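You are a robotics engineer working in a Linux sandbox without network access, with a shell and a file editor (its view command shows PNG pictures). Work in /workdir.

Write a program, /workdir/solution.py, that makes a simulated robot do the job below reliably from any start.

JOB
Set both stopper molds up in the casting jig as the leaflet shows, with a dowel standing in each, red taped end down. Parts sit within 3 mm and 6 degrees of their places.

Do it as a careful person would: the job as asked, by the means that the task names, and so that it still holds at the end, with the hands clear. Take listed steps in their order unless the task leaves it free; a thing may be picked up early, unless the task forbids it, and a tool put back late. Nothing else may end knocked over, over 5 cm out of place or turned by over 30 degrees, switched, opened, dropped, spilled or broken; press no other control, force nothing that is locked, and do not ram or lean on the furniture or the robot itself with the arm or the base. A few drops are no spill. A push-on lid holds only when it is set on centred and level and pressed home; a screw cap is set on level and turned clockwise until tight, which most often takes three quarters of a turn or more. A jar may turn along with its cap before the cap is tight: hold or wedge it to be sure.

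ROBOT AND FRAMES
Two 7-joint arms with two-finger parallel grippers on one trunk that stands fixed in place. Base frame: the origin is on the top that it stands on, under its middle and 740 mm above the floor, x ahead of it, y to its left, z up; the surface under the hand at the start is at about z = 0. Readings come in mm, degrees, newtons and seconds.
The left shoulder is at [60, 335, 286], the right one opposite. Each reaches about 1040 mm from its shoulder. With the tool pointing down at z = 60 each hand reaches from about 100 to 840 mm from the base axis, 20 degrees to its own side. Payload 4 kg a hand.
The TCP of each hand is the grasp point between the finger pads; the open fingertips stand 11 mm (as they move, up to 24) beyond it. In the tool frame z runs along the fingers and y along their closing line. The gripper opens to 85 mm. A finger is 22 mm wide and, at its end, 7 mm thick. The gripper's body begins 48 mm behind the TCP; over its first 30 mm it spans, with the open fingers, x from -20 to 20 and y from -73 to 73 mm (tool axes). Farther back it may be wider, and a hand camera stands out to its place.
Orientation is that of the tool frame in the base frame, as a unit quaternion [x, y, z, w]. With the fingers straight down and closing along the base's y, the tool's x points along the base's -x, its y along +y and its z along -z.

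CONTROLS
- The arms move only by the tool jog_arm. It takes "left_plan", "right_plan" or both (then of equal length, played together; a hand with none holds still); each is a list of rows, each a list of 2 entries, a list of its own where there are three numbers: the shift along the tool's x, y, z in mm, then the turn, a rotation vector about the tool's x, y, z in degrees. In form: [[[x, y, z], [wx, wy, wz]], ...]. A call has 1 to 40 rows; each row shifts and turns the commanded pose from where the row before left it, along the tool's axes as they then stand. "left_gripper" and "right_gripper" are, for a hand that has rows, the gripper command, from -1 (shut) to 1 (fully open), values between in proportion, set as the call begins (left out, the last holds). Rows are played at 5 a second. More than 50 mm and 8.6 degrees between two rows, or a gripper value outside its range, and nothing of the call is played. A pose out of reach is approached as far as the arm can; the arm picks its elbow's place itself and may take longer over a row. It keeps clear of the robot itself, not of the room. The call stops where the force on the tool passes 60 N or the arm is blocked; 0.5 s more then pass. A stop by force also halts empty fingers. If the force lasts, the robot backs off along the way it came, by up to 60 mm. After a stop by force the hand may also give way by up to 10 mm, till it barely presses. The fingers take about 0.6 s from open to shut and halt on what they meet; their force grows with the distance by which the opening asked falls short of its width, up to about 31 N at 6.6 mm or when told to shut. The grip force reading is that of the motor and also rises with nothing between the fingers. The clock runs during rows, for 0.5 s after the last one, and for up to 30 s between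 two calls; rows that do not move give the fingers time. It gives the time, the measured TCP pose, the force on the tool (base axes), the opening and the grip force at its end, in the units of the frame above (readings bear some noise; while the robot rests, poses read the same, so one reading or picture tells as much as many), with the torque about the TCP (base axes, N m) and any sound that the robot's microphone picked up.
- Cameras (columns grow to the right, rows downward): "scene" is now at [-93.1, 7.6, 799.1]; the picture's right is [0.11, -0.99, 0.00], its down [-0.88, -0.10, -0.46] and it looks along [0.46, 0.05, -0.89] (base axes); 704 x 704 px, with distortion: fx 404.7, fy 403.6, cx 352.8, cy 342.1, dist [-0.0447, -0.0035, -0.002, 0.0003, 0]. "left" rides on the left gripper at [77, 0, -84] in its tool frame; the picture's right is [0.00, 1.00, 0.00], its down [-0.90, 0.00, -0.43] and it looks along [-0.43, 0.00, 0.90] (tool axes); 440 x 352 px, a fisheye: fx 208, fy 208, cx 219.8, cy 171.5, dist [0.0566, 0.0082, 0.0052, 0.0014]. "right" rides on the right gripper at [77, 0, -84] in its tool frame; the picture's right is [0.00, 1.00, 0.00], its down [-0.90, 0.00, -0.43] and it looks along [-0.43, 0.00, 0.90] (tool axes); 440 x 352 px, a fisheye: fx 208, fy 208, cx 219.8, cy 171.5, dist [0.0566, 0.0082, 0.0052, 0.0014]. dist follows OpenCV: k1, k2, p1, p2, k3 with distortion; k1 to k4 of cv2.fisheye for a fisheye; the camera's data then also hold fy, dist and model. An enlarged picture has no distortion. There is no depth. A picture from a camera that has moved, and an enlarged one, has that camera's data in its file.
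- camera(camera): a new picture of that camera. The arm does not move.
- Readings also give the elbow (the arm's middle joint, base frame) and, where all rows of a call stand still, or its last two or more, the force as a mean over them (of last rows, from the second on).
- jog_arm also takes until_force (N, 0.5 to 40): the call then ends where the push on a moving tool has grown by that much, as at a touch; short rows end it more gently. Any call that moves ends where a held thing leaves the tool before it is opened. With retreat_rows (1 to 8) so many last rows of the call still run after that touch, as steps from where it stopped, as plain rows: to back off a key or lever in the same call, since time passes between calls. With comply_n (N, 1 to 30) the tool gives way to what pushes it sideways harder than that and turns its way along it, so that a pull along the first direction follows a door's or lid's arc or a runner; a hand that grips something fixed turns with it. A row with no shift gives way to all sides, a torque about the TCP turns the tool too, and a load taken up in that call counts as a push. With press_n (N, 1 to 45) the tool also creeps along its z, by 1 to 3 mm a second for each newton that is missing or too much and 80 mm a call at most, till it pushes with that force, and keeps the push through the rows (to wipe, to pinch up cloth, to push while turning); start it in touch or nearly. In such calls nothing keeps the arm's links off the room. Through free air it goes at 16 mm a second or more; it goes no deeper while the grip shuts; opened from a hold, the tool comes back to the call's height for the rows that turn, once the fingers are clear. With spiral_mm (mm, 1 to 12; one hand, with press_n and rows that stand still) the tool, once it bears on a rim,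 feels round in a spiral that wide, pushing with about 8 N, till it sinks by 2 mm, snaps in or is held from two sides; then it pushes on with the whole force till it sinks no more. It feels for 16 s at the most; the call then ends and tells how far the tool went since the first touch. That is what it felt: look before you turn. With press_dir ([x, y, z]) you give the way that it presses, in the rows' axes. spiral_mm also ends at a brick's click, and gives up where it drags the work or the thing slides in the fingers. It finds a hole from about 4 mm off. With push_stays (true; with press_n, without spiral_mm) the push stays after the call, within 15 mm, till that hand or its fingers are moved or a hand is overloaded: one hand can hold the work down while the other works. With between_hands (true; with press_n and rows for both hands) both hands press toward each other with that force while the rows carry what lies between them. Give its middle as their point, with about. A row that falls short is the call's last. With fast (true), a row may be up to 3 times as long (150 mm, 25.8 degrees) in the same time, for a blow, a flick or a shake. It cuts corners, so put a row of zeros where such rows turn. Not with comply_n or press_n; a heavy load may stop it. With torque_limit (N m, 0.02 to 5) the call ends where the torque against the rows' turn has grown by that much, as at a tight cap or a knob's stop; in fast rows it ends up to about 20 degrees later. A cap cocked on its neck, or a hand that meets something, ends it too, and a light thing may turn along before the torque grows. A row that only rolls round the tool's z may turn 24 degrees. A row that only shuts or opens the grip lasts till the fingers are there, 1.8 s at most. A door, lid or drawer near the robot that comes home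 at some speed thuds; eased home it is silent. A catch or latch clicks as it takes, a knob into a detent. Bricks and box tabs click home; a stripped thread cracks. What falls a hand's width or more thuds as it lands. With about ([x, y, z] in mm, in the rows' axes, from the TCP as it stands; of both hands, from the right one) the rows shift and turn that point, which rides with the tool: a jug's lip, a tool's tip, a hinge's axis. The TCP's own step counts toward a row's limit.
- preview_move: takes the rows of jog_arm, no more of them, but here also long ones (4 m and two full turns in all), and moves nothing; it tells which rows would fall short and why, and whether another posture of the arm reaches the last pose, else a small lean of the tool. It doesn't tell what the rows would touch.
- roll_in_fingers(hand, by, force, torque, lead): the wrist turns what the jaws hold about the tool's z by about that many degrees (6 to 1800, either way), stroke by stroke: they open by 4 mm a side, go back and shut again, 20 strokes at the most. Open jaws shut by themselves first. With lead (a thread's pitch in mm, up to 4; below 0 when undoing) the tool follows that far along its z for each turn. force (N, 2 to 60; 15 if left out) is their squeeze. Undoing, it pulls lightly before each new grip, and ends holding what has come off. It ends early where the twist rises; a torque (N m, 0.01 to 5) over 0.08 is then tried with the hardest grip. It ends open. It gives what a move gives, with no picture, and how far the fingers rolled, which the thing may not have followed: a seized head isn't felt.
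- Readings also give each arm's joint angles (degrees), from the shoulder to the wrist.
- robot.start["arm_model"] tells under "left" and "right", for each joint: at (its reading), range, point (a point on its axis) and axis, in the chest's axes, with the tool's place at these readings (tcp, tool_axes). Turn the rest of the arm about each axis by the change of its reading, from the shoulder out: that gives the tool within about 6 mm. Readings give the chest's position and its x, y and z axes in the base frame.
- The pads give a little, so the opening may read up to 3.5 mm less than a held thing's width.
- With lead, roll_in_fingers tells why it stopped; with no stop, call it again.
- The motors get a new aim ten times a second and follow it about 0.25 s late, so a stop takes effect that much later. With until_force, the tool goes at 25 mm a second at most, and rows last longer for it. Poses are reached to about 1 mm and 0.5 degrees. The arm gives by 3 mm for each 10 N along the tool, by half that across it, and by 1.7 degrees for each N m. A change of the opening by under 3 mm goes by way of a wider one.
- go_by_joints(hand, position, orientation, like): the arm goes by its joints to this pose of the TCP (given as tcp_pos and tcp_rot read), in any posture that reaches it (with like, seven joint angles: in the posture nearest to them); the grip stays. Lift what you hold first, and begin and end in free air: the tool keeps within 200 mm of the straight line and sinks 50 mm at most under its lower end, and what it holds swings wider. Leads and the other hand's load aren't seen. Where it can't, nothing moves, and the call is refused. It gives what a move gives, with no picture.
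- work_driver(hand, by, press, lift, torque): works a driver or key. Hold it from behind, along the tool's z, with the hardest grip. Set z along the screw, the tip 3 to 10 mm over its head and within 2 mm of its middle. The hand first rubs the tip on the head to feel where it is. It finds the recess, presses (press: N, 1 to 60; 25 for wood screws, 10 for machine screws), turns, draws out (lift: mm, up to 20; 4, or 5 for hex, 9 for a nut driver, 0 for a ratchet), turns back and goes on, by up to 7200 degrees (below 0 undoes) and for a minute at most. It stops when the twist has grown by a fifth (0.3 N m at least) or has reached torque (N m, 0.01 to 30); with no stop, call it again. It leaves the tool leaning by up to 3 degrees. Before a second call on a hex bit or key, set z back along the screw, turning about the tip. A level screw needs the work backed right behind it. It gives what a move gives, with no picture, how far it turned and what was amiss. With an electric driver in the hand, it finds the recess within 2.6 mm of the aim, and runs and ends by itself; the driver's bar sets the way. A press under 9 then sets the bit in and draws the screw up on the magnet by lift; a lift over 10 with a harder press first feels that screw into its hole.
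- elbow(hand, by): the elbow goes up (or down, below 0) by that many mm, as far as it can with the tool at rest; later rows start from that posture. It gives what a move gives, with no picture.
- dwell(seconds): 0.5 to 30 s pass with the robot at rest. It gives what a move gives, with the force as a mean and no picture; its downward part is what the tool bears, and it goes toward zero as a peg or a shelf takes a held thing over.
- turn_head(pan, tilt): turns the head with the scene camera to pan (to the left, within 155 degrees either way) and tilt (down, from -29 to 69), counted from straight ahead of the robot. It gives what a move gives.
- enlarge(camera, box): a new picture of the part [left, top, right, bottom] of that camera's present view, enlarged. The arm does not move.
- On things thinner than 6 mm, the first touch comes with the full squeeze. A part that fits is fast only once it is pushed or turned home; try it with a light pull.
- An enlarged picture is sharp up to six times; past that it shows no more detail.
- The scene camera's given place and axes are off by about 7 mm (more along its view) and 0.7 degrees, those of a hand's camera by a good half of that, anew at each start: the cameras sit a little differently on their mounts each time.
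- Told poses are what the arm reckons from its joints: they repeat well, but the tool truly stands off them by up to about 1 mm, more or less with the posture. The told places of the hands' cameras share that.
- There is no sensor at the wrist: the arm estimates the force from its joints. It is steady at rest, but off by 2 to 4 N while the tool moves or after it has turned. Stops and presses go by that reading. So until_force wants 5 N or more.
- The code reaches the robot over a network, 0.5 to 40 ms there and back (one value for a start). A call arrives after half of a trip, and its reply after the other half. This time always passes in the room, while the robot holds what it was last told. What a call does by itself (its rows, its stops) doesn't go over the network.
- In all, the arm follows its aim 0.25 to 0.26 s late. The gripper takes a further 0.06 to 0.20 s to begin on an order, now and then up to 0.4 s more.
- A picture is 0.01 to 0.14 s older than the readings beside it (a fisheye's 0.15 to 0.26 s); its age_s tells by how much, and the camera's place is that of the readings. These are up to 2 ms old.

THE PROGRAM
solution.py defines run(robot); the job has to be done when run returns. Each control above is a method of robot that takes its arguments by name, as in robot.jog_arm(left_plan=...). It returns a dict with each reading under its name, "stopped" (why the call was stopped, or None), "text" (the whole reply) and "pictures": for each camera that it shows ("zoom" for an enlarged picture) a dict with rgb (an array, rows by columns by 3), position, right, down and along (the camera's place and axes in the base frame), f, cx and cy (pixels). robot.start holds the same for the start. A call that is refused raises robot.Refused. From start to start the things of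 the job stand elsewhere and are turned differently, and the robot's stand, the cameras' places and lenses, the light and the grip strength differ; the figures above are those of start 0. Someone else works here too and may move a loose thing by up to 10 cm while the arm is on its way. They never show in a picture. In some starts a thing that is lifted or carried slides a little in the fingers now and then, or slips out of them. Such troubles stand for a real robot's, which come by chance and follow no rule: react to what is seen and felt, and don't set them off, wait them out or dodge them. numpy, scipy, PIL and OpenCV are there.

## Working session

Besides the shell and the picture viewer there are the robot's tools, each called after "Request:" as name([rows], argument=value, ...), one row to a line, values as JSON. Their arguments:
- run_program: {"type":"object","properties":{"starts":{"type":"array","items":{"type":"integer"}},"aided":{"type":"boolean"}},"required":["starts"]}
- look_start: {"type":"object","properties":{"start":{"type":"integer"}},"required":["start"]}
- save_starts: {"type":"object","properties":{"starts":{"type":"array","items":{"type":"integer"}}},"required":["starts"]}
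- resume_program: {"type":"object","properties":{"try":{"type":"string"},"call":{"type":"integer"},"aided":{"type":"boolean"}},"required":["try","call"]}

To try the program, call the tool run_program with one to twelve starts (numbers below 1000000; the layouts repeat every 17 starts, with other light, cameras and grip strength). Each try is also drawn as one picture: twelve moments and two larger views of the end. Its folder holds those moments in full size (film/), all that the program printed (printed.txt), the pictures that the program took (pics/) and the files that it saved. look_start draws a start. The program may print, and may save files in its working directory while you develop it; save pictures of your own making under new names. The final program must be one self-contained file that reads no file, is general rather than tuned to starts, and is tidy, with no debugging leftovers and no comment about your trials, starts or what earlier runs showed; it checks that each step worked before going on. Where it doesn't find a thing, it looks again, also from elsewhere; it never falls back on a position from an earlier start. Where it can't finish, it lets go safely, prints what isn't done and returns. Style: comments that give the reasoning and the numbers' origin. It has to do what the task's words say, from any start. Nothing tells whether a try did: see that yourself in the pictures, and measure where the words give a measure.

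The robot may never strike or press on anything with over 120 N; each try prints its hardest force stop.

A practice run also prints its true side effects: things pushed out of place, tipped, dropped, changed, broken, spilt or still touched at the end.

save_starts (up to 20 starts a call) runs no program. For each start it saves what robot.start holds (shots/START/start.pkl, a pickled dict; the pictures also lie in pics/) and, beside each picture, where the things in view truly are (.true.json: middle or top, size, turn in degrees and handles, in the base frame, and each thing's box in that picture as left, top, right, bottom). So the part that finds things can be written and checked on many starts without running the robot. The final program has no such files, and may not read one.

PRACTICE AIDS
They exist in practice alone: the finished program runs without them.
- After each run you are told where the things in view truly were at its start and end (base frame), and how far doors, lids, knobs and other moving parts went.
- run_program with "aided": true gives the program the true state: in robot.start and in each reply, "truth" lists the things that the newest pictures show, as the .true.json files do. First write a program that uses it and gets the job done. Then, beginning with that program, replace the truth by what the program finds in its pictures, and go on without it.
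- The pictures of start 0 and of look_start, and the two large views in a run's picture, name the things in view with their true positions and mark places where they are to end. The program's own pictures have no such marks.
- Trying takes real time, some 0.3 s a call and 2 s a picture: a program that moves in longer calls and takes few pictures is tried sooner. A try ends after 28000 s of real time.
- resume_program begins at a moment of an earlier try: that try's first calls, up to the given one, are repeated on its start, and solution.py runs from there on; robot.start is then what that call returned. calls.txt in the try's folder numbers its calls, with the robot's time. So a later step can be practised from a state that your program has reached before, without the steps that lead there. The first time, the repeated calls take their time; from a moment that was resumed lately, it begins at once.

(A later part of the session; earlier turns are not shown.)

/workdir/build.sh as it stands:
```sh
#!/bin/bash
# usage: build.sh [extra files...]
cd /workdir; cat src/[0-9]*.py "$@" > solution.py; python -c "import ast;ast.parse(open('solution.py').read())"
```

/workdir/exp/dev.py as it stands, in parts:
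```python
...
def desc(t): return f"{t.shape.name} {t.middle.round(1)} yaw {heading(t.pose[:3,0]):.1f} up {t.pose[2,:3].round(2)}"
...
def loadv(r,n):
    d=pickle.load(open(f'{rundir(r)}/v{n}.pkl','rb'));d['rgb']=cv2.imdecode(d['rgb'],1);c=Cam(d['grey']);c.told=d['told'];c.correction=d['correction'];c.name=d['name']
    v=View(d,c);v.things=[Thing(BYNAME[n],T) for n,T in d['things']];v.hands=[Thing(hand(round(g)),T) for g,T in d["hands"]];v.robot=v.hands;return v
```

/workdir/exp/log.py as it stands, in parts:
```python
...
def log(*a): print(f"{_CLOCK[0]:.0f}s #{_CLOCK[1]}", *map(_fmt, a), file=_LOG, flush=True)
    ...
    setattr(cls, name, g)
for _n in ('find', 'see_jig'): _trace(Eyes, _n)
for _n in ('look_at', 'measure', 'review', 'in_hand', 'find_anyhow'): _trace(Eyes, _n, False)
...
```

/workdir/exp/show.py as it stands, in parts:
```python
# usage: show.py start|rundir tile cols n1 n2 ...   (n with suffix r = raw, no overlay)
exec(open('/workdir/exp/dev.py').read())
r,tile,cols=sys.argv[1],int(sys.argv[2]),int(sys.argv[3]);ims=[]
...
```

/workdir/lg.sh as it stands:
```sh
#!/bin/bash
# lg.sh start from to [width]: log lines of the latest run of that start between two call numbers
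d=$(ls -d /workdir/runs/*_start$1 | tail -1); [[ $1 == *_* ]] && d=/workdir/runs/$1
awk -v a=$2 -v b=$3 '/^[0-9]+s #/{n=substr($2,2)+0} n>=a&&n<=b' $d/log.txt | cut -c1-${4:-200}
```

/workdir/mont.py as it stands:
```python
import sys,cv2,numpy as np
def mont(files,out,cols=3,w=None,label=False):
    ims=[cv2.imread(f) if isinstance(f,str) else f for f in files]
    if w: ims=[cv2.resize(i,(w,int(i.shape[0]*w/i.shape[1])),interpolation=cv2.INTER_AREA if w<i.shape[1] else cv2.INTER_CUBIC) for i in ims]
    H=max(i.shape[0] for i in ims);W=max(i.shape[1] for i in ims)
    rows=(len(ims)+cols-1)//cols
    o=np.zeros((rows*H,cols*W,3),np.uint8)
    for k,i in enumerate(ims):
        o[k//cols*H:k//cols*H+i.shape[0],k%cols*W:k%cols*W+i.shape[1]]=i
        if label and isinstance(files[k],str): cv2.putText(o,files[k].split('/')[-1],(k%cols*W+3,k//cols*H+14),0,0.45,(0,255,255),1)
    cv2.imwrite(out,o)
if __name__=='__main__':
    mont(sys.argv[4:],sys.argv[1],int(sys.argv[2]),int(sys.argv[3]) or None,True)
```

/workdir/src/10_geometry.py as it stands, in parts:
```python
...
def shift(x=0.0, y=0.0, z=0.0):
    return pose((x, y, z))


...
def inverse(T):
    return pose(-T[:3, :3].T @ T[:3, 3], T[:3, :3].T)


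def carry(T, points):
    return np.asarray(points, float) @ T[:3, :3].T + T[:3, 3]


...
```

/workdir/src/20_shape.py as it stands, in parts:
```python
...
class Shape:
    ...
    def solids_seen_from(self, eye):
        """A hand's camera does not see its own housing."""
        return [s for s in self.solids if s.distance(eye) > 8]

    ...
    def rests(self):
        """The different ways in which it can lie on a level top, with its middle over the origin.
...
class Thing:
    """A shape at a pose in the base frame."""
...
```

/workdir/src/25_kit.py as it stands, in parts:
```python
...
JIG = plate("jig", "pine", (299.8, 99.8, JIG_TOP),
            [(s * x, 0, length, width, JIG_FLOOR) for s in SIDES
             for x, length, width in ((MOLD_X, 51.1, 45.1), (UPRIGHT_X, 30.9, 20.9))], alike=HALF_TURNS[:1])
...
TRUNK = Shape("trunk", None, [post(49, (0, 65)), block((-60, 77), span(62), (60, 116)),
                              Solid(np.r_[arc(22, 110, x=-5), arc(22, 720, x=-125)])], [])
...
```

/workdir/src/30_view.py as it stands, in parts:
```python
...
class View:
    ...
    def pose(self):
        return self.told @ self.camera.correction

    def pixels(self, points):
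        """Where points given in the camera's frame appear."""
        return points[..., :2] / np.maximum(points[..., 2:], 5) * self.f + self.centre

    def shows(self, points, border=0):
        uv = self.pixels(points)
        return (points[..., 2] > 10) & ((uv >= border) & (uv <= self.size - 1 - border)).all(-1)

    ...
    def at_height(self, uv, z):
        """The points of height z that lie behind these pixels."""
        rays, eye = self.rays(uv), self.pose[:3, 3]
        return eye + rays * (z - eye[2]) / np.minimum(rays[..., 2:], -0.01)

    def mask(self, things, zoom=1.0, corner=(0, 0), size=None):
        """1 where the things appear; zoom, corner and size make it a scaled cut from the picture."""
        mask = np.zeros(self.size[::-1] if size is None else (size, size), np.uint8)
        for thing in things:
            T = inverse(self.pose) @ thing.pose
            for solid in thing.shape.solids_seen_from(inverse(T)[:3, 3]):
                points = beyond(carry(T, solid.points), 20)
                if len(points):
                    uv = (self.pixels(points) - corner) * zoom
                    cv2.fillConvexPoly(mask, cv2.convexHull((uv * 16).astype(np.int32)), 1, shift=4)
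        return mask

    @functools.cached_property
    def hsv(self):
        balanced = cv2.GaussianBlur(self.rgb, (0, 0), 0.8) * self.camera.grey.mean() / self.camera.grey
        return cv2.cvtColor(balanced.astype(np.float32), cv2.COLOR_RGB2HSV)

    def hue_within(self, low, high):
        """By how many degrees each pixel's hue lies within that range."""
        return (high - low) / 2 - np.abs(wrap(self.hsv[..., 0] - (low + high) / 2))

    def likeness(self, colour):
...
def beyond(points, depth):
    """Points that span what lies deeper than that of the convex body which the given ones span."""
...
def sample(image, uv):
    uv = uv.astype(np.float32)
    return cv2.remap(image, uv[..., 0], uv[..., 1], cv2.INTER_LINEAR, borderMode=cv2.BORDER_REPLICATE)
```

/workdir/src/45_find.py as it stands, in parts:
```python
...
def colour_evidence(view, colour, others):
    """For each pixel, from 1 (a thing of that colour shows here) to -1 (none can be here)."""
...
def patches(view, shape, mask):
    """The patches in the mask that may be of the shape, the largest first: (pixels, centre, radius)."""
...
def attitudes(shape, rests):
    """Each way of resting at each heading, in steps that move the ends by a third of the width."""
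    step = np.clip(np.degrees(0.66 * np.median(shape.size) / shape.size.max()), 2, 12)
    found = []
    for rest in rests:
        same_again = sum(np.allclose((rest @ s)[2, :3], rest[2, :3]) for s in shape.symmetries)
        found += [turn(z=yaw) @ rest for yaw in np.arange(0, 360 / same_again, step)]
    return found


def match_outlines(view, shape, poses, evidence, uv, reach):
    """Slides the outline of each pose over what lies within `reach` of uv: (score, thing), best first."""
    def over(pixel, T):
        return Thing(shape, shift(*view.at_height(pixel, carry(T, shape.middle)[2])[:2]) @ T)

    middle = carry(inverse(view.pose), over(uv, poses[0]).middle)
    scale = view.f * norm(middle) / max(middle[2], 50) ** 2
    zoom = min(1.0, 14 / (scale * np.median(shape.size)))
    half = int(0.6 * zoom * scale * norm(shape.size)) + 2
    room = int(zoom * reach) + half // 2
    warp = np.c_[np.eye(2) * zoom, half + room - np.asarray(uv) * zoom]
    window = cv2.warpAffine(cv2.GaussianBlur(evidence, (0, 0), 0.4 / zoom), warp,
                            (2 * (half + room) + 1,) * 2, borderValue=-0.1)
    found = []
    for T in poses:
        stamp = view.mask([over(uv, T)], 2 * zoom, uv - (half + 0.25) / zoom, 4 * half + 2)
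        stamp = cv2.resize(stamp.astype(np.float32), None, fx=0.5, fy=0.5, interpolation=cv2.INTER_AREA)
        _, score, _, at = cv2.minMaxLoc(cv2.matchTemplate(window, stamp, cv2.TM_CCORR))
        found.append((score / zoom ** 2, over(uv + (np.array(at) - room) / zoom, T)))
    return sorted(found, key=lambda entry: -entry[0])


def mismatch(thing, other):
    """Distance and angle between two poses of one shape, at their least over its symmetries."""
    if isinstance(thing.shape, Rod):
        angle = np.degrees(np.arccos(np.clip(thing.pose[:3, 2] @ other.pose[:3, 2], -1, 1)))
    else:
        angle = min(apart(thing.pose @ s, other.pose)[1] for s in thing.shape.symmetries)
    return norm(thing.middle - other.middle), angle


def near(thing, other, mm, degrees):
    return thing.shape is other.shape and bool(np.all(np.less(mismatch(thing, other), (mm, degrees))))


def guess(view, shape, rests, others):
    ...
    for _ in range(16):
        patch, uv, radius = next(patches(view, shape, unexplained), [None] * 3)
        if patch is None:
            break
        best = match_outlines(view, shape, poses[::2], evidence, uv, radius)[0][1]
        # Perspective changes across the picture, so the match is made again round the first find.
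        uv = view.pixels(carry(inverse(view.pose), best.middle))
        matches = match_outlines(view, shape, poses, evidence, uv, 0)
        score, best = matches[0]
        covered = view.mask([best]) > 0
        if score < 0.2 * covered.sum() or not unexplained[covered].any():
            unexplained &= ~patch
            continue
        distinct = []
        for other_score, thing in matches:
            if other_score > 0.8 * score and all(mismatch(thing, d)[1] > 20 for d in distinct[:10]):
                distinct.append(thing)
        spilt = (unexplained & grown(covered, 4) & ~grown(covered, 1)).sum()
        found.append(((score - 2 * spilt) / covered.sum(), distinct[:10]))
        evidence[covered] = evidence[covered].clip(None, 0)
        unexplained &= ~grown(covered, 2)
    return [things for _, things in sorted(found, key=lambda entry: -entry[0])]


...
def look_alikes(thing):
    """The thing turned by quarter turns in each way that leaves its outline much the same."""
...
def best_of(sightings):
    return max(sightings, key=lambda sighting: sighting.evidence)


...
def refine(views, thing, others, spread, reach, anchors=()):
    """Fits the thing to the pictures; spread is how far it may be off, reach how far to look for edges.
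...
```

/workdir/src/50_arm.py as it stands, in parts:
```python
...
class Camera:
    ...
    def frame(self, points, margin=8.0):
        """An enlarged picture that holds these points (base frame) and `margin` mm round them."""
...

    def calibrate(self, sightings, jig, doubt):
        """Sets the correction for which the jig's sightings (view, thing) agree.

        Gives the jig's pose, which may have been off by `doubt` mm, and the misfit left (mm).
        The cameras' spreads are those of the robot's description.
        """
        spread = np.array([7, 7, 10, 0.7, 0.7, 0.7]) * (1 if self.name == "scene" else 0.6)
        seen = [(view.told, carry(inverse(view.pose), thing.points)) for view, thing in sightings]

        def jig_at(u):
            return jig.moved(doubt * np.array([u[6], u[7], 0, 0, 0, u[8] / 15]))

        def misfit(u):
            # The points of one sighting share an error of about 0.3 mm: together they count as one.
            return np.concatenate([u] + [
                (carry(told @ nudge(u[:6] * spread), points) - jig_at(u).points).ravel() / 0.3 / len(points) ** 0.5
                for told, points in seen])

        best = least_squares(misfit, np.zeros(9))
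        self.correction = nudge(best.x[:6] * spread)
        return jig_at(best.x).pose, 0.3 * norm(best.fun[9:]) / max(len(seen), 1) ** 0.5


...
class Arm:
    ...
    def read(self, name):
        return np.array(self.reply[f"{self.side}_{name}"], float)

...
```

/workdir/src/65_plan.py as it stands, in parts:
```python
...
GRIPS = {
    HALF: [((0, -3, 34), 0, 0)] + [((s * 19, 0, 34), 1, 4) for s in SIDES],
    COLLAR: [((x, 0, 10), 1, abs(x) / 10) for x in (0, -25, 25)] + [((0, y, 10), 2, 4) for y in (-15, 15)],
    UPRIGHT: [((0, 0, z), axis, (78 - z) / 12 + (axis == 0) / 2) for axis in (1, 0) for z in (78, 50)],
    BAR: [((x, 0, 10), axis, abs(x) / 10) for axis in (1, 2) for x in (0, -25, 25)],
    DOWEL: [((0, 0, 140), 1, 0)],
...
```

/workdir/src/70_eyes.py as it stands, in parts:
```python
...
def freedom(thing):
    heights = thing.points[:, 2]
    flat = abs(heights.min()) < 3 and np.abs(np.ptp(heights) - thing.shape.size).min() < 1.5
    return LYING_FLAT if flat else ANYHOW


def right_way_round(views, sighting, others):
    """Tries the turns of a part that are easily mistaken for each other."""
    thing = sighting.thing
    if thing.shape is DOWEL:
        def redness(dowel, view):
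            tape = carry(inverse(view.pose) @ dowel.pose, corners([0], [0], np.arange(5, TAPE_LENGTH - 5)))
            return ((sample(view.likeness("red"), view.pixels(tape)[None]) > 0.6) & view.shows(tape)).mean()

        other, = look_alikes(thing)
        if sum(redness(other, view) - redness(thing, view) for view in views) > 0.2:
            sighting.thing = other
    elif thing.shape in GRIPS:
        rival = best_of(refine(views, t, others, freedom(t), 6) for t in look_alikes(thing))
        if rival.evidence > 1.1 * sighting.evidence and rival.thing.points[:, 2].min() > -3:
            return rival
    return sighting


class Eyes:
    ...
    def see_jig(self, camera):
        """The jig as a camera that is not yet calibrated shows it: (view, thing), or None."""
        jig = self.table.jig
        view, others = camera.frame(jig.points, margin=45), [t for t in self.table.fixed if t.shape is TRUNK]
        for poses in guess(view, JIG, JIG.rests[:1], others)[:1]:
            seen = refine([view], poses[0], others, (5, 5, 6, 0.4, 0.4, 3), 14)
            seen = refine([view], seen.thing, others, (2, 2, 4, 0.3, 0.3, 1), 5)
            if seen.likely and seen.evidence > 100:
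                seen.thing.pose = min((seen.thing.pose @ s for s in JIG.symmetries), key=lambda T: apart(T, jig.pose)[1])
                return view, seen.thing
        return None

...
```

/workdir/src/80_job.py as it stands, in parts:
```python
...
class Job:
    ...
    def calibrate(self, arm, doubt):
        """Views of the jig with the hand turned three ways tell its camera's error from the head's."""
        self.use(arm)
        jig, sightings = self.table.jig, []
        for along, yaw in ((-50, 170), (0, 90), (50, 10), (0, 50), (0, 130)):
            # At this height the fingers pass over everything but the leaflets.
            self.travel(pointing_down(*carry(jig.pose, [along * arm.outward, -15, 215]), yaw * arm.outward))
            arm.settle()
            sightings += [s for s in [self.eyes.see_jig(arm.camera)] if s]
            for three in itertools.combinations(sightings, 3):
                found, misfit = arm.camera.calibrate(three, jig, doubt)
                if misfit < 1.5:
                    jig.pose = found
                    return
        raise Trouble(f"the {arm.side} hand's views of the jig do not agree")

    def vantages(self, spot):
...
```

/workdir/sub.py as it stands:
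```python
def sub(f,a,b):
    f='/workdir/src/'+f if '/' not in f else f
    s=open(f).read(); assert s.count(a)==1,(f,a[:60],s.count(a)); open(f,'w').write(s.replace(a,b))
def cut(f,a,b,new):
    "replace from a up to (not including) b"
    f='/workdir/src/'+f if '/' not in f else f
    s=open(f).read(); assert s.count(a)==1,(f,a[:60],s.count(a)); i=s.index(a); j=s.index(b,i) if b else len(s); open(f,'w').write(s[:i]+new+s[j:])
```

View /tmp/a.png

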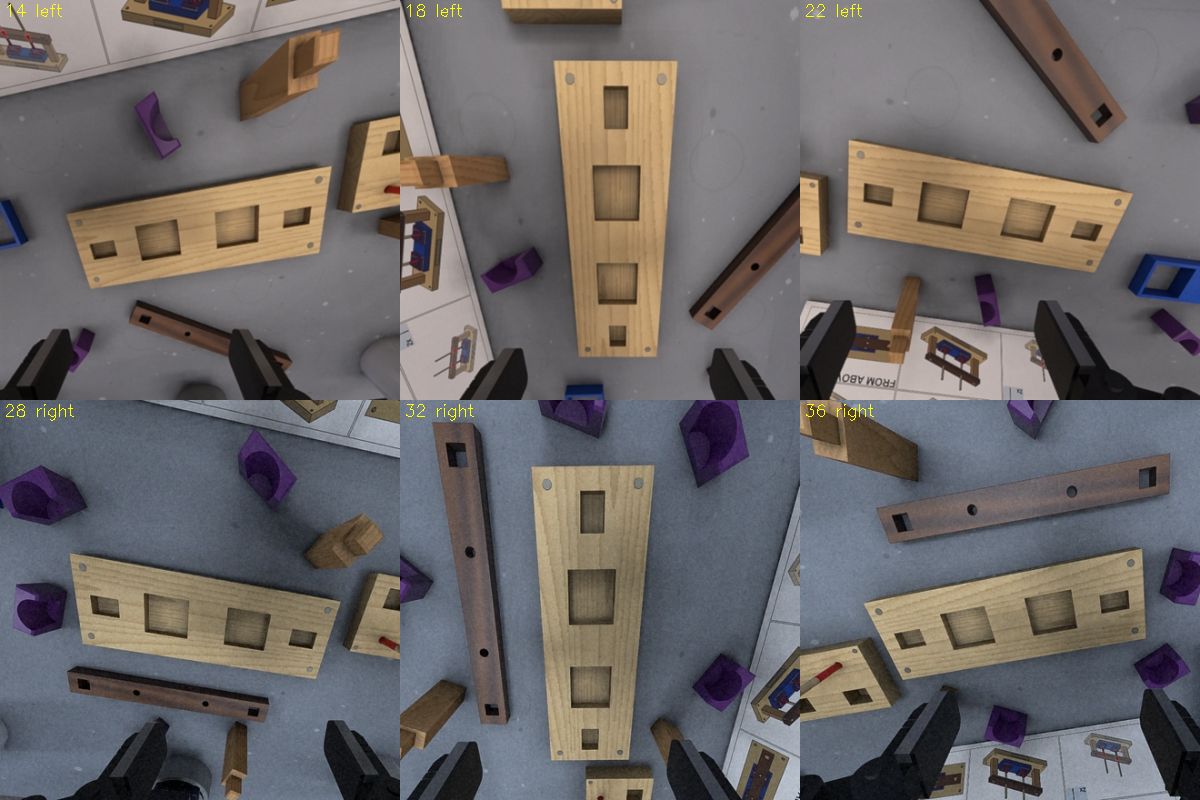

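```bash
cd /workdir; cat > /tmp/t.py <<'E'
exec(open('/workdir/exp/dev.py').read())
for r,n in ((0,18),(1,32),(6,33),(0,14)):
    v=loadv(r,n);others=[t for t in v.things if t.shape is TRUNK]
    ev=colour_evidence(v,'pine',others);poses=attitudes(JIG,JIG.rests[:1])
    patch,uv,radius=next(patches(v,JIG,ev>0.5))
    best=match_outlines(v,JIG,poses[::2],ev,uv,radius)[0];print(r,n,best[0],desc(best[1]))
    for k in range(4):
        uv=v.pixels(carry(inverse(v.pose),best[1].middle));best=match_outlines(v,JIG,poses,ev,uv,0)[0];print('  ',best[0],desc(best[1]))
E
python /tmp/t.py
```

```text
0 18 25061.64367799575 jig [337.4 -44.5  12. ] yaw 96.0 up [0. 0. 1.]
   25991.26789301432 jig [346.1  10.3  12. ] yaw 84.0 up [0. 0. 1.]
   29924.77000190237 jig [338.5 -25.5  12. ] yaw 84.0 up [0. 0. 1.]
   28516.60754079338 jig [338.7 -10.6  12. ] yaw 84.0 up [0. 0. 1.]
   30004.85476668224 jig [338.6 -17.9  12. ] yaw 84.0 up [0. 0. 1.]
1 32 29201.52584348449 jig [292.6 -59.5  12. ] yaw 96.0 up [0. 0. 1.]
   28328.73036154526 jig [284.3  -2.6  12. ] yaw 96.0 up [0. 0. 1.]
   29481.79749604061 jig [285.  -41.2  12. ] yaw 96.0 up [0. 0. 1.]
   29222.403023785395 jig [284.5 -12.3  12. ] yaw 96.0 up [0. 0. 1.]
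   29381.17280953164 jig [284.9 -35.1  12. ] yaw 96.0 up [0. 0. 1.]
6 33 30089.393927504014 jig [350.1 -61.6  12. ] yaw 96.0 up [0. 0. 1.]
   28238.579058188854 jig [341.   -4.5  12. ] yaw 96.0 up [0. 0. 1.]
   29809.284799136545 jig [342.3 -43.2  12. ] yaw 96.0 up [0. 0. 1.]
   28966.20214135516 jig [341.4 -14.1  12. ] yaw 96.0 up [0. 0. 1.]
   29442.517262941405 jig [342.1 -37.   12. ] yaw 96.0 up [0. 0. 1.]
0 14 20196.14481359867 jig [329.5 -10.5  12. ] yaw 96.0 up [0. 0. 1.]
   21276.113832019677 jig [335.6 -18.5  12. ] yaw 84.0 up [0. 0. 1.]
   21072.789642272757 jig [335.6 -18.5  12. ] yaw 84.0 up [0. 0. 1.]
   21072.789642272757 jig [335.6 -18.5  12. ] yaw 84.0 up [0. 0. 1.]
   21072.789642272757 jig [335.6 -18.5  12. ] yaw 84.0 up [0. 0. 1.]
```

```bash
cd /workdir; cat > /tmp/e.py <<'E'
from sub import *
cut('45_find.py','def match_outlines(','def mismatch(','''def match_outlines(view, shape, poses, evidence, uv, reach):
    """Slides each pose over what lies within `reach` pixels of uv: (score, thing), the best first.

    Picture and outline are both cast on the table from the camera's place, since there an
    outline keeps its form when the thing is shifted.
    """
    eye, spot, cell = view.pose[:3, 3], view.at_height(uv, 0), np.median(shape.size) / 14
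    pixels_per_cell = cell * view.f / norm(spot - eye)

    def cast(points, z=0.0):
        return eye + (points - eye) * (eye[2] - z) / np.maximum(eye[2] - points[..., 2:], eye[2] / 3)

    def over(point, T):
        return Thing(shape, shift(*cast(point, carry(T, shape.middle)[2])[:2]) @ T)

    half = int(max(np.abs(cast(over(spot, T).points) - spot).max() for T in poses) / cell) + 2
    room = int(reach / pixels_per_cell) + half // 2
    steps = np.arange(-half - room, half + room + 1) * cell
    grid = carry(inverse(view.pose), spot + np.dstack(np.meshgrid(steps, steps, [0])))
    window = sample(cv2.GaussianBlur(evidence, (0, 0), 0.4 * pixels_per_cell), view.pixels(grid))
    window[~view.shows(grid)] = -0.1
    found = []
    for T in poses:
        # Drawn twice as large and then halved, the outline gets soft edges.
        stamp, there = np.zeros((4 * half + 2,) * 2, np.float32), over(spot, T).pose
        for solid in shape.solids:
            outline = 2 * ((cast(carry(there, solid.points)) - spot)[:, :2] / cell + half) + 0.5
            cv2.fillConvexPoly(stamp, cv2.convexHull((outline * 16).astype(np.int32)), 1, shift=4)
        stamp = cv2.resize(stamp, None, fx=0.5, fy=0.5, interpolation=cv2.INTER_AREA)
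        _, score, _, at = cv2.minMaxLoc(cv2.matchTemplate(window, stamp, cv2.TM_CCORR))
        found.append((score, over(spot + cell * np.r_[np.array(at) - room, 0], T)))
    return sorted(found, key=lambda entry: -entry[0])


''')
sub('45_find.py','''        score, best = matches[0]
        covered = view.mask([best]) > 0
        if score''','''        covered = view.mask([matches[0][1]]) > 0
        score = evidence[covered].sum()
        if score''')
sub('45_find.py','other_score > 0.8 * score and','other_score > 0.8 * matches[0][0] and')
cut('30_view.py','    def mask(self','    @functools.cached_property\n    def hsv','''    def mask(self, things):
        """1 where the things appear."""
        mask = np.zeros(self.size[::-1], np.uint8)
        for thing in things:
            T = inverse(self.pose) @ thing.pose
            for solid in thing.shape.solids_seen_from(inverse(T)[:3, 3]):
                points = beyond(carry(T, solid.points), 20)
                if len(points):
                    outline = cv2.convexHull((self.pixels(points) * 16).astype(np.int32))
                    cv2.fillConvexPoly(mask, outline, 1, shift=4)
        return mask

''')
sub('45_find.py','np.clip(np.degrees(0.66 * np.median(shape.size) / shape.size.max()), 2, 12)','np.clip(np.degrees(0.66 * np.median(shape.size) / shape.size.max()), 2, 9)')
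# sightings of the jig are kept in the camera's frame
cut('50_arm.py','''    def calibrate(self, sightings''','''        def jig_at''','''    def calibrate(self, seen, jig, doubt):
        """Sets the correction for which the sightings of the jig agree.

        Each is the camera's told pose and the jig's corners in its frame.  Gives the jig's pose,
        which may have been off by `doubt` mm, and the misfit left (mm).  The cameras' spreads
        are those of the robot's description.
        """
        spread = np.array([7, 7, 10, 0.7, 0.7, 0.7]) * (1 if self.name == "scene" else 0.6)

''')
sub('70_eyes.py','return view, seen.thing','return view.told, carry(inverse(view.pose), seen.thing.points)')
sub('70_eyes.py','"""The jig as a camera that is not yet calibrated shows it: (view, thing), or None."""','"""A sighting of the jig by which to calibrate the camera, or None."""')
sub('70_eyes.py','''            if seen.likely and seen.evidence > 100:''','''            log('jig', seen)
            if seen.likely and seen.evidence > 100:''')
sub('70_eyes.py','''    elif thing.shape in GRIPS:
        rival = best_of(refine(views, t, others, freedom(t), 6) for t in look_alikes(thing))''','''    elif thing.shape in GRIPS:
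        rival = best_of([sighting] + [refine(views, t, others, freedom(t), 6) for t in look_alikes(thing)])''')
sub('80_job.py','''                    jig.pose = found
                    return
''','''                    jig.pose = found
                    return
                arm.camera.correction = np.eye(4)
''')
sub('/workdir/exp/log.py',"for _n in ('find', 'see_jig')","for _n in ('find',)")
E
python /tmp/e.py 2>&1 || PYTHONPATH=/workdir python /tmp/e.py; export PYTHONPATH=/workdir; python /tmp/t.py | head -12
```

```text
Traceback (most recent call last):
  File "/tmp/t.py", line 1, in <module>
    exec(open('/workdir/exp/dev.py').read())
    ~~~~^^^^^^^^^^^^^^^^^^^^^^^^^^^^^^^^^^^^
  File "<string>", line 2, in <module>
  File "/workdir/src/00_head.py", line 7, in <module>
    import cv2
ModuleNotFoundError: No module named 'cv2'
```

```bash
cd /workdir; echo $PYTHONPATH; grep -c "def cast" src/45_find.py; grep -n "correction = np.eye" src/80_job.py; python /tmp/t.py | head -12
```

```text
1
105:                arm.camera.correction = np.eye(4)
0 18 606.1710205078125 jig [337.3 -18.1  12. ] yaw 90.0 up [0. 0. 1.]
   614.51904296875 jig [337.3 -18.1  12. ] yaw 90.0 up [0. 0. 1.]
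   614.51904296875 jig [337.3 -18.1  12. ] yaw 90.0 up [0. 0. 1.]
   614.51904296875 jig [337.3 -18.1  12. ] yaw 90.0 up [0. 0. 1.]
   614.51904296875 jig [337.3 -18.1  12. ] yaw 90.0 up [0. 0. 1.]
1 32 602.6217041015625 jig [282.6 -26.2  12. ] yaw 90.0 up [0. 0. 1.]
   605.8779296875 jig [282.6 -26.2  12. ] yaw 90.0 up [0. 0. 1.]
   605.8779296875 jig [282.6 -26.2  12. ] yaw 90.0 up [0. 0. 1.]
   605.8779296875 jig [282.6 -26.2  12. ] yaw 90.0 up [0. 0. 1.]
   605.8779296875 jig [282.6 -26.2  12. ] yaw 90.0 up [0. 0. 1.]
6 33 652.68798828125 jig [339.1 -28.3  12. ] yaw 90.0 up [0. 0. 1.]
   656.9436645507812 jig [339.1 -21.4  12. ] yaw 90.0 up [0. 0. 1.]
```

```bash
cd /workdir; ./build.sh exp/log.py
```

```text
(no output)
```

Request:
run_program(starts=[0,4,6], aided=true)

```text
start 0: the program ran to its end; ended at 356 s after 234 calls; force stops 0; side effects: jig half1 is still touched; picture: runs/013_start0/film.png
truly, at the start (base frame, mm): mold half middle [184.0, 180.0, 23.0], turned -45.0 degrees; mold half middle [455.0, 284.0, 23.0], turned -117.0 degrees; mold half middle [449.0, 10.0, 23.0], turned -157.0 degrees; mold half middle [239.0, 415.0, 23.0], turned -42.0 degrees; mold collar middle [381.0, 279.0, 10.0], turned 92.0 degrees; upright middle [302.0, -271.0, 62.0], turned 99.0 degrees; taped dowel middle [350.0, -235.0, 89.0], turned -90.0 degrees; upright middle [460.0, -89.0, 62.0], turned 3.0 degrees; taped dowel middle [350.0, -315.0, 89.0], turned -90.0 degrees; bridge bar middle [156.0, -32.0, 10.0], turned 57.0 degrees; leaflet middle [604.0, -20.0, 133.0], turned -90.0 degrees; brass post middle [392.0, -440.0, 93.0], turned -90.0 degrees; long stem middle [392.0, -480.0, 55.0], turned -90.0 degrees; short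 stem middle [348.0, -460.0, 35.0], turned -90.0 degrees; long stem middle [392.0, -520.0, 55.0], turned -90.0 degrees; brass post middle [392.0, -560.0, 93.0], turned -90.0 degrees
truly, at the end (base frame, mm): mold half middle [285.0, 223.0, 51.0], turned 1.0 degrees; mold half middle [346.0, -68.0, 33.0], turned 90.0 degrees; mold half middle [324.0, 28.0, 33.0], turned -90.0 degrees; mold half middle [346.0, 28.0, 33.0], turned 90.0 degrees; mold collar middle [381.0, 279.0, 10.0], turned 92.0 degrees; upright middle [302.0, -271.0, 62.0], turned 99.0 degrees; taped dowel middle [350.0, -235.0, 89.0], turned -90.0 degrees; upright middle [460.0, -89.0, 62.0], turned 3.0 degrees; bridge bar middle [156.0, -32.0, 10.0], turned 57.0 degrees; leaflet middle [604.0, -20.0, 133.0], turned -90.0 degrees; red scrap tray middle [330.0, 730.0, 13.0], turned -90.0 degrees; amber pane middle [470.0, 745.0, 52.0], turned -90.0 degrees
right rear mold half: the part left the fingers
right front mold half: there is no clear way for the arm
right front mold half: there is no clear way for the arm
EXC .recover()
    ~~~~~~~~~~~~^^
  File "solution.py", line 1937, in g
    try: r = f(self, *a, **k)
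             ~^^^^^^^^^^^^^^^
  File "solution.py", line 1889, in recover
    self.set_down(Thing(part.shape, goals[0]))
                                    ~~~~~^^^
IndexError: list index out of range

start 4: the program ran to its end; ended at 693 s after 452 calls; force stops 0; side effects: none; picture: runs/013_start4/film.png
truly, at the start (base frame, mm): mold half middle [255.0, 271.0, 23.0], turned -119.0 degrees; mold half middle [185.0, 97.0, 23.0], turned -12.0 degrees; mold half middle [412.0, 30.0, 23.0], turned -155.0 degrees; mold half middle [399.0, 382.0, 23.0], turned 168.0 degrees; mold collar middle [400.0, 268.0, 10.0], turned -137.0 degrees; upright middle [267.0, -321.0, 62.0], turned -63.0 degrees; taped dowel middle [350.0, -235.0, 89.0], turned -90.0 degrees; upright middle [445.0, -104.0, 62.0], turned 99.0 degrees; taped dowel middle [350.0, -315.0, 89.0], turned -90.0 degrees; bridge bar middle [151.0, -152.0, 10.0], turned 53.0 degrees; leaflet middle [616.0, -1.0, 133.0], turned -92.0 degrees; brass post middle [392.0, -440.0, 93.0], turned -90.0 degrees; long stem middle [392.0, -480.0, 55.0], turned -90.0 degrees; short stem middle [348.0, -460.0, 35.0], turned -90.0 degrees
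truly, at the end (base frame, mm): mold half middle [347.0, -67.0, 33.0], turned 90.0 degrees; mold half middle [325.0, 29.0, 33.0], turned -90.0 degrees; mold half middle [347.0, 29.0, 33.0], turned 90.0 degrees; mold half middle [325.0, -67.0, 33.0], turned -90.0 degrees; mold collar middle [336.0, -19.0, 34.0], turned 90.0 degrees; upright middle [335.0, -138.0, 72.0], turned 90.0 degrees; taped dowel middle [335.0, 28.0, 107.0], turned -90.0 degrees; upright middle [335.0, 98.0, 72.0], turned -90.0 degrees; taped dowel middle [335.0, -67.0, 107.0], turned -82.0 degrees; bridge bar middle [335.0, -20.0, 120.0], turned -90.0 degrees; brass post middle [392.0, -560.0, 93.0], turned -90.0 degrees; raindrop middle [243.0, -618.0, 18.0], turned -90.0 degrees; raindrop middle [243.0, -674.0, 18.0], turned -90.0 degrees; raindrop middle [243.0, -562.0, 18.0], turned -90.0 degrees; short stem middle [348.0, -540.0, 35.0], turned -90.0 degrees; long stem middle [392.0, -520.0, 55.0], turned -90.0 degrees

start 6: the program ran to its end; ended at 380 s after 302 calls; force stops 0; side effects: none; picture: runs/013_start6/film.png
truly, at the start (base frame, mm): mold half middle [211.0, 139.0, 23.0], turned -6.0 degrees; mold half middle [93.0, 208.0, 23.0], turned 26.0 degrees; mold half middle [444.0, 68.0, 23.0], turned -74.0 degrees; mold half middle [302.0, 184.0, 23.0], turned -118.0 degrees; mold collar middle [424.0, 264.0, 10.0], turned -64.0 degrees; upright middle [240.0, -297.0, 62.0], turned 99.0 degrees; taped dowel middle [350.0, -235.0, 89.0], turned -90.0 degrees; upright middle [530.0, -275.0, 62.0], turned -41.0 degrees; taped dowel middle [350.0, -315.0, 89.0], turned -90.0 degrees; bridge bar middle [168.0, -45.0, 10.0], turned -124.0 degrees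; leaflet middle [603.0, 51.0, 133.0], turned -92.0 degrees; brass post middle [392.0, -440.0, 93.0], turned -90.0 degrees; long stem middle [392.0, -480.0, 55.0], turned -90.0 degrees; short stem middle [348.0, -460.0, 35.0], turned -90.0 degrees; long stem middle [392.0, -520.0, 55.0], turned -90.0 degrees; short stem middle [348.0, -500.0, 35.0], turned -90.0 degrees
truly, at the end (base frame, mm): mold half middle [211.0, 139.0, 23.0], turned -6.0 degrees; mold half middle [346.0, 29.0, 33.0], turned 90.0 degrees; mold half middle [347.0, -67.0, 33.0], turned 90.0 degrees; mold half middle [244.0, 499.0, 11.0], turned 3.0 degrees; mold collar middle [424.0, 264.0, 10.0], turned -64.0 degrees; upright middle [240.0, -297.0, 62.0], turned 99.0 degrees; taped dowel middle [350.0, -235.0, 89.0], turned -90.0 degrees; upright middle [530.0, -275.0, 62.0], turned -41.0 degrees; taped dowel middle [350.0, -315.0, 89.0], turned -90.0 degrees; bridge bar middle [168.0, -45.0, 10.0], turned -124.0 degrees; leaflet middle [603.0, 51.0, 133.0], turned -92.0 degrees; red scrap tray middle [330.0, 730.0, 13.0], turned -90.0 degrees; amber pane middle [470.0, 745.0, 52.0], turned -90.0 degrees
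right rear mold half: the part left the fingers
left front mold half: there is no clear way for the arm
left front mold half: there is no clear way for the arm
left front mold half: there is no clear way for the arm
left front mold half: there is no clear way for the arm
left front mold half: there is no clear way for the arm
left front mold half: there is no clear way for the arm
left front mold half: there is no clear way for the arm
left front mold half: there is no clear way for the arm
EXC line 1979, in run
    try: _run(_Spy(robot))
         ~~~~^^^^^^^^^^^^^
  File "solution.py", line 1910, in run
    job.work()
    ~~~~~~~~^^
  File "solution.py", line 1899, in work
    raise Trouble(f"the {step.name} could not be set")
<run_path>.Trouble: the left front mold half could not be set
```

```bash
cd /workdir; ./lg.sh 0 44 240 190 | grep -v "in_hand\|steered\|look_at\|hold changed" | awk '!/lowered/ || ++n<0' | head -90
```

```text
57s #44 find pic42 dowel rack 1 -> [<dowel rack [374.8 -275.8 12.06] yaw -90.1 up [0 0 1]>] (0.6)
57s #45 find pic42 collar 1 -> [<collar [381.7 278.3 9.65] yaw 92.2 up [0 -0 1]>] (0.3)
57s #49 find pic42 mold half 4 -> [<mold half [239.3 415.0 23.2] yaw -42.0 up [-0 0.01 1]> <mold half [455.2 283.5 22.8] yaw -116.8 up [-0.01 0 1]> <mold half [184.0 179.6 23.2] yaw -45.5 up
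57s #50 find pic42 bridge bar 1 -> [<bridge bar [155.8 -32.4 10.16] yaw 57.0 up [0 0 1]>] (0.8)
57s #52 find pic42 upright 2 -> [<upright [300.7 -272.0 62.2] yaw 99.2 up [-0 -0 1]> <upright [459.4 -89.9 62.2] yaw 2.9 up [-0 -0 1]>] (1.2)
57s #55 > attempt left rear mold half
57s #55 > pick Plan(left <mold half [239.3 415.0 23.2] yaw -42.0 up [-0 0.01 1]> tcp [238.5 414.1 41.7] lean 14/15 cam 48/180 w 50 gc 0.0 open 70 cost 4.5)
57s #55 > travel T([262.1 440.0 177.2] cam 48 lean 14)
70s #59 review -> True (0.1)
82s #68 pick -> True (0.9)
82s #68 > insert left rear mold half <mold half [345.5 27.6 33.0] yaw 89.9 up [0 0 1]>
82s #68 > travel T([344.9 27.3 93.7] cam 180 lean 15)
105s #85 > release
108s #87 release -> <mold half [346.3 27.9 33.8] yaw 89.6 up [0 0 1]> (0.0)
110s #90 in place? <mold half [346.2 27.8 33.5] yaw 90.1 up [0 -0 1]> q0.92 f0.98 e234 [0.84 0.2]
110s #90 > attempt right rear mold half
110s #90 > pick Plan(right <mold half [184.0 179.6 23.2] yaw -45.5 up [0 0 1]> tcp [181.8 177.4 42.0] lean 0/0 cam -135/-0 w 50 gc 0.0 open 70 cost 1.6)
110s #90 > travel T([230.0 640.0 400.0] cam -30 lean 0)
117s #92 > travel T([181.3 177.0 182.0] cam -135 lean 0)
126s #96 review -> True (0.1)
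138s #105 pick -> True (1.1)
138s #105 > insert right rear mold half <mold half [345.4 -68.4 33.0] yaw 89.9 up [0 0 1]>
138s #105 > travel T([350.1 -68.9 92.5] cam 0 lean 0)
140s #107 STOPPED stopped in row 8 (right hand): the held thing left the tool; the commanded pose is now the measured one
140s #107 ! travel Trouble('the part left the fingers')
140s #107 ! insert Trouble('the part left the fingers')
140s #107 ! attempt Trouble('the part left the fingers')
140s #107 > recover
143s #109 > attempt right rear mold half
143s #109 > search mold half
143s #109 > travel T([230.0 -640.0 400.0] cam 30 lean 0)
150s #113 review -> True (0.3)
150s #114 > inspect mold half [137.7 150.4 25.0]
150s #115 > travel T([144.8 157.5 235.0] cam 45 lean 0)
160s #119 > travel T([127.7 150.4 235.0] cam 180 lean 0)
167s #123 find_anyhow -> None (6.8)
167s #123 > inspect mold half [223.0 149.9 0]
167s #123 > travel T([230.0 -640.0 400.0] cam 30 lean 0)
180s #126 > travel T([230.1 157.0 235.0] cam 45 lean 0)
188s #130 > travel T([216.0 157.0 235.0] cam 135 lean 0)
193s #134 find_anyhow -> <mold half [140.9 151.6 11.2] yaw 0.1 up [-0 1 0]> (6.2)
193s #134 > pick Plan(left <mold half [455.2 283.5 22.8] yaw -116.8 up [-0.01 0 1]> tcp [452.4 284.8 41.6] lean 0/0 cam 153/-0 w 50 gc 0.0 open 70 cost 1.9)
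193s #134 > travel T([230.0 -640.0 400.0] cam 30 lean 0)
207s #136 > travel T([451.5 284.5 181.6] cam 153 lean 0)
216s #141 review -> True (0.1)
227s #149 pick -> True (1.1)
227s #149 > insert right rear mold half <mold half [345.4 -68.4 33.0] yaw 89.9 up [0 0 1]>
227s #149 > travel T([349.3 -67.7 93.8] cam 1 lean 0)
248s #163 > release
250s #165 release -> <mold half [345.8 -68.7 34.1] yaw 90.4 up [0 -0.02 1]> (0.0)
252s #168 in place? <mold half [346.2 -68.8 33.4] yaw 90.5 up [-0 -0 1]> q0.92 f0.95 e296 [0.99 0.55]
252s #168 > attempt left front mold half
252s #168 > pick Plan(left <mold half [448.8 9.5 22.8] yaw -157.4 up [-0 0 1]> tcp [447.6 12.27 41.6] lean 0/0 cam 113/180 w 50 gc 0.0 open 70 cost 1.4)
252s #168 > travel T([447.1 12.27 181.6] cam 113 lean 0)
258s #172 review -> True (0.1)
269s #180 pick -> True (1.0)
269s #180 > insert left front mold half <mold half [324.2 27.7 33.0] yaw -90.1 up [0 0 1]>
269s #180 > travel T([322.0 27.4 126.5] cam 180 lean 0)
295s #193 > release
298s #195 release -> <mold half [324.4 27.8 33.7] yaw -90.0 up [-0.01 -0 1]> (0.0)
299s #198 in place? <mold half [323.0 27.7 33.8] yaw -90.1 up [-0 -0.01 1]> q0.94 f0.96 e199 [1.41 0.44]
299s #198 > attempt right front mold half
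299s #198 > pick Plan(right <mold half [140.9 151.6 11.2] yaw 0.1 up [-0 1 0]> tcp [141.0 140.1 25.5] lean 15/75 cam -90/-0 w 50 gc 2.9 open 70 cost 11.8)
299s #198 > travel T([230.0 640.0 400.0] cam -30 lean 0)
308s #200 > travel T([141.1 104.4 160.8] cam -90 lean 15)
316s #204 review -> True (0.0)
328s #213 pick -> True (1.1)
328s #213 > set_down <mold half [290.0 220.0 23.0] yaw 90.0 up [0 0 1]>
328s #213 > travel T([274.9 215.1 69.7] cam 3 lean 75)
328s #213 ! travel Trouble('there is no clear way for the arm')
328s #213 ! set_down Trouble('there is no clear way for the arm')
328s #213 ! attempt Trouble('there is no clear way for the arm')
328s #213 > recover
328s #213 > set_down <mold half [290.0 220.0 10.9] yaw 0.0 up [0 1 0]>
328s #213 > travel T([285.1 208.3 61.0] cam -89 lean 15)
338s #220 > release
341s #222 release -> <mold half [284.4 221.8 12.03] yaw 0.6 up [-0.01 1 -0]> (0.0)
341s #222 > attempt right front mold half
341s #222 > pick Plan(right <mold half [284.4 221.8 12.03] yaw 0.6 up [-0.01 1 -0]> tcp [284.6 206.4 25.2] lean 15/75 cam -90/-0 w 50 gc 2.2 open 70 cost 11.1)
341s #222 > travel T([286.1 169.9 160.4] cam -90 lean 15)
345s #226 review -> True (0.1)
356s #234 pick -> True (0.9)
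356s #234 > set_down <mold half [290.0 220.0 23.0] yaw 90.0 up [0 0 1]>
356s #234 > travel T([277.1 220.2 74.0] cam 1 lean 75)
356s #234 ! travel Trouble('there is no clear way for the arm')
356s #234 ! set_down Trouble('there is no clear way for the arm')
356s #234 ! attempt Trouble('there is no clear way for the arm')
356s #234 > recover
356s #234 Traceback (most recent call last):
  File "solution.py", line 1901, in work
```

```bash
cd /workdir; ./lg.sh 6 85 310 190 | grep -v "in_hand\|steered\|look_at\|hold changed\|lowered\|release\|! [iap]" | head -52; ./lg.sh 4 50 500 150 | grep "attempt\|spiral\|False\|hold changed\|in place" | awk '/hold changed/{s=$0; gsub(/.*\[/,"",s); gsub(/\]/,"",s); n=split(s,a," "); m=0; for(i=1;i<=n;i++){v=a[i]<0?-a[i]:a[i]; if(v>m)m=v}; if(m<2) next} {print}'
```

```text
107s #88 STOPPED stopped in row 1 (right hand): it sank and bears again, or is held from two sides; the commanded pose is now the measured one
107s #88 spiral [-0.91 -0.33 -0.31 0 1.38 -0.07]
112s #95 in place? <mold half [346.3 28.2 33.2] yaw 89.9 up [0 0 1]> q0.95 f0.79 e288 [0.98 0.21]
112s #95 > attempt right rear mold half
112s #95 > pick Plan(right <mold half [302.2 183.6 23.0] yaw -118.1 up [-0 0 1]> tcp [299.5 184.9 45.8] lean 0/0 cam 152/-0 w 50 gc 1.0 open 70 cost 2.7)
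112s #95 > travel T([299.1 184.5 185.8] cam 152 lean 0)
120s #99 review -> True (0.1)
131s #107 pick -> True (1.1)
131s #107 > insert right rear mold half <mold half [345.2 -68.2 33.0] yaw 89.9 up [0 0 1]>
131s #107 > travel T([348.6 -68.3 98.6] cam 0 lean 0)
134s #109 STOPPED stopped in row 11 (right hand): the held thing left the tool; the commanded pose is now the measured one
134s #109 ! travel Trouble('the part left the fingers')
134s #109 > recover
137s #111 > attempt right rear mold half
137s #111 > search mold half
137s #111 > travel T([230.0 -640.0 400.0] cam 30 lean 0)
143s #114 review -> True (0.2)
143s #115 > inspect mold half [243.9 491.6 25.0]
143s #116 > travel T([251.0 484.5 235.0] cam -45 lean 0)
147s #120 > travel T([233.9 491.6 235.0] cam 180 lean 0)
157s #124 find_anyhow -> None (6.3)
157s #124 > inspect mold half [337.3 100.6 0]
157s #124 > travel T([230.0 640.0 400.0] cam -30 lean 0)
172s #128 > travel T([344.3 93.5 235.0] cam -45 lean 0)
179s #132 > travel T([330.2 93.5 235.0] cam -135 lean 0)
184s #136 find_anyhow -> None (0.2)
184s #136 > inspect mold half [90.0 130.0 0]
184s #136 > travel T([230.0 640.0 400.0] cam -30 lean 0)
189s #139 > travel T([97.1 137.1 235.0] cam 45 lean 0)
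198s #143 > travel T([82.9 137.1 235.0] cam 135 lean 0)
204s #147 find_anyhow -> None (0.2)
204s #147 > inspect mold half [90.0 -130.0 0]
204s #147 > travel T([230.0 -640.0 400.0] cam 30 lean 0)
211s #150 > travel T([97.1 -137.1 235.0] cam -45 lean 0)
219s #154 > travel T([82.9 -137.1 235.0] cam -135 lean 0)
225s #158 find_anyhow -> None (0.2)
225s #158 > inspect mold half [560.0 380.0 0]
225s #158 > travel T([230.0 640.0 400.0] cam -30 lean 0)
232s #161 > travel T([567.1 372.9 235.0] cam -45 lean 0)
236s #165 > travel T([552.9 372.9 235.0] cam -135 lean 0)
241s #169 find_anyhow -> None (0.2)
241s #169 > inspect mold half [180.0 470.0 0]
241s #169 > travel T([230.0 640.0 400.0] cam -30 lean 0)
246s #172 > travel T([187.1 462.9 235.0] cam -45 lean 0)
250s #176 > travel T([170.0 470.0 235.0] cam 180 lean 0)
259s #180 find_anyhow -> None (6.1)
259s #180 > inspect mold half [560.0 -380.0 0]
259s #180 > travel T([230.0 640.0 400.0] cam -30 lean 0)
273s #183 > travel T([567.1 -372.9 235.0] cam 45 lean 0)
278s #187 > travel T([552.9 -372.9 235.0] cam 135 lean 0)
283s #191 find_anyhow -> None (0.2)
283s #191 > inspect mold half [180.0 -470.0 0]
57s #54 > attempt left rear mold half
111s #88 in place? <mold half [346.6 28.3 33.5] yaw 90.1 up [-0 0 1]> q0.88 f0.98 e304 [1.05 0.06]
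111s #88 > attempt right rear mold half
164s #124 in place? <mold half [346.6 -68.1 33.3] yaw 90.0 up [0 0 1]> q0.91 f0.94 e291 [1.04 0.19]
164s #124 > attempt left front mold half
200s #152 lowered 17 False [-0.39 -0.05 -16 -0.04 0.8 -0.11] [36.0 40.0 -27.0 105.0 26.0 41.0 -78.0]
211s #164 in place? <mold half [323.9 28.0 33.5] yaw -89.9 up [0 0 1]> q0.96 f0.99 e272 [0.71 0.29]
211s #164 > attempt right front mold half
259s #191 lowered 17 False [0.06 -0.07 -17.22 0.44 0.13 -0.06] [20.0 61.0 -68.0 98.0 62.0 67.0 73.0]
261s #195 hold changed [-1.26 0.06 1.32 0.25 5.63 0.28]
268s #196 spiral [0.95 0.05 -1.27 0.01 -4.81 0.21]
274s #202 in place? <mold half [323.3 -68.0 33.9] yaw -90.0 up [0 -0.01 1]> q0.85 f0.94 e217 [1.49 0.5]
274s #202 > attempt collar
337s #234 spiral [-1.17 -0.82 0.71 0.02 -0.12 0.21]
342s #240 in place? <collar [337.4 -18.76 37.6] yaw -90.0 up [0 0.14 0.99]> q0.77 f0.88 e307 [4.44 8.32]
342s #240 > attempt collar
451s #291 in place? <collar [336.1 -18.69 34.3] yaw -90.0 up [-0 0 1]> q0.99 f0.83 e259 [1.55 0.25]
451s #291 > attempt left upright
480s #309 hold changed [0.37 -2.83 -0.39 -0.18 0.42 0.15]
496s #321 in place? <upright [334.6 98.1 72.7] yaw -89.9 up [0 0 1]> q0.94 f0.99 e242 [0.82 0.18]
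496s #321 > attempt right upright
531s #341 hold changed [0.08 -5.16 -0.56 0.58 -0.03 -0.44]
550s #357 in place? <upright [335.2 -137.8 72.9] yaw -90.1 up [0 0 1]> q0.96 f0.99 e259 [0.93 0.18]
550s #357 > attempt bridge bar
581s #374 hold changed [0.28 0.25 4.11 -0.52 -0.02 -0.04]
602s #390 in place? <bridge bar [335.1 -19.61 120.2] yaw -90.0 up [-0 0.01 1]> q0.98 f0.98 e432 [0.24 0.53]
602s #390 > attempt left dowel
639s #417 in place? <dowel [334.9 28.1 107.6] yaw -89.8 up [-0 -0 1]> q0.99 f0.99 e106 [0.74 0.11]
639s #417 > attempt right dowel
667s #437 hold changed [1.17 -2.55 -0.31 -0.18 -0.26 -0]
686s #450 in place? <dowel [335.3 -67.3 107.5] yaw -90.0 up [-0 -0 1]> q0.96 f0.99 e98 [0.62 0.17]
```

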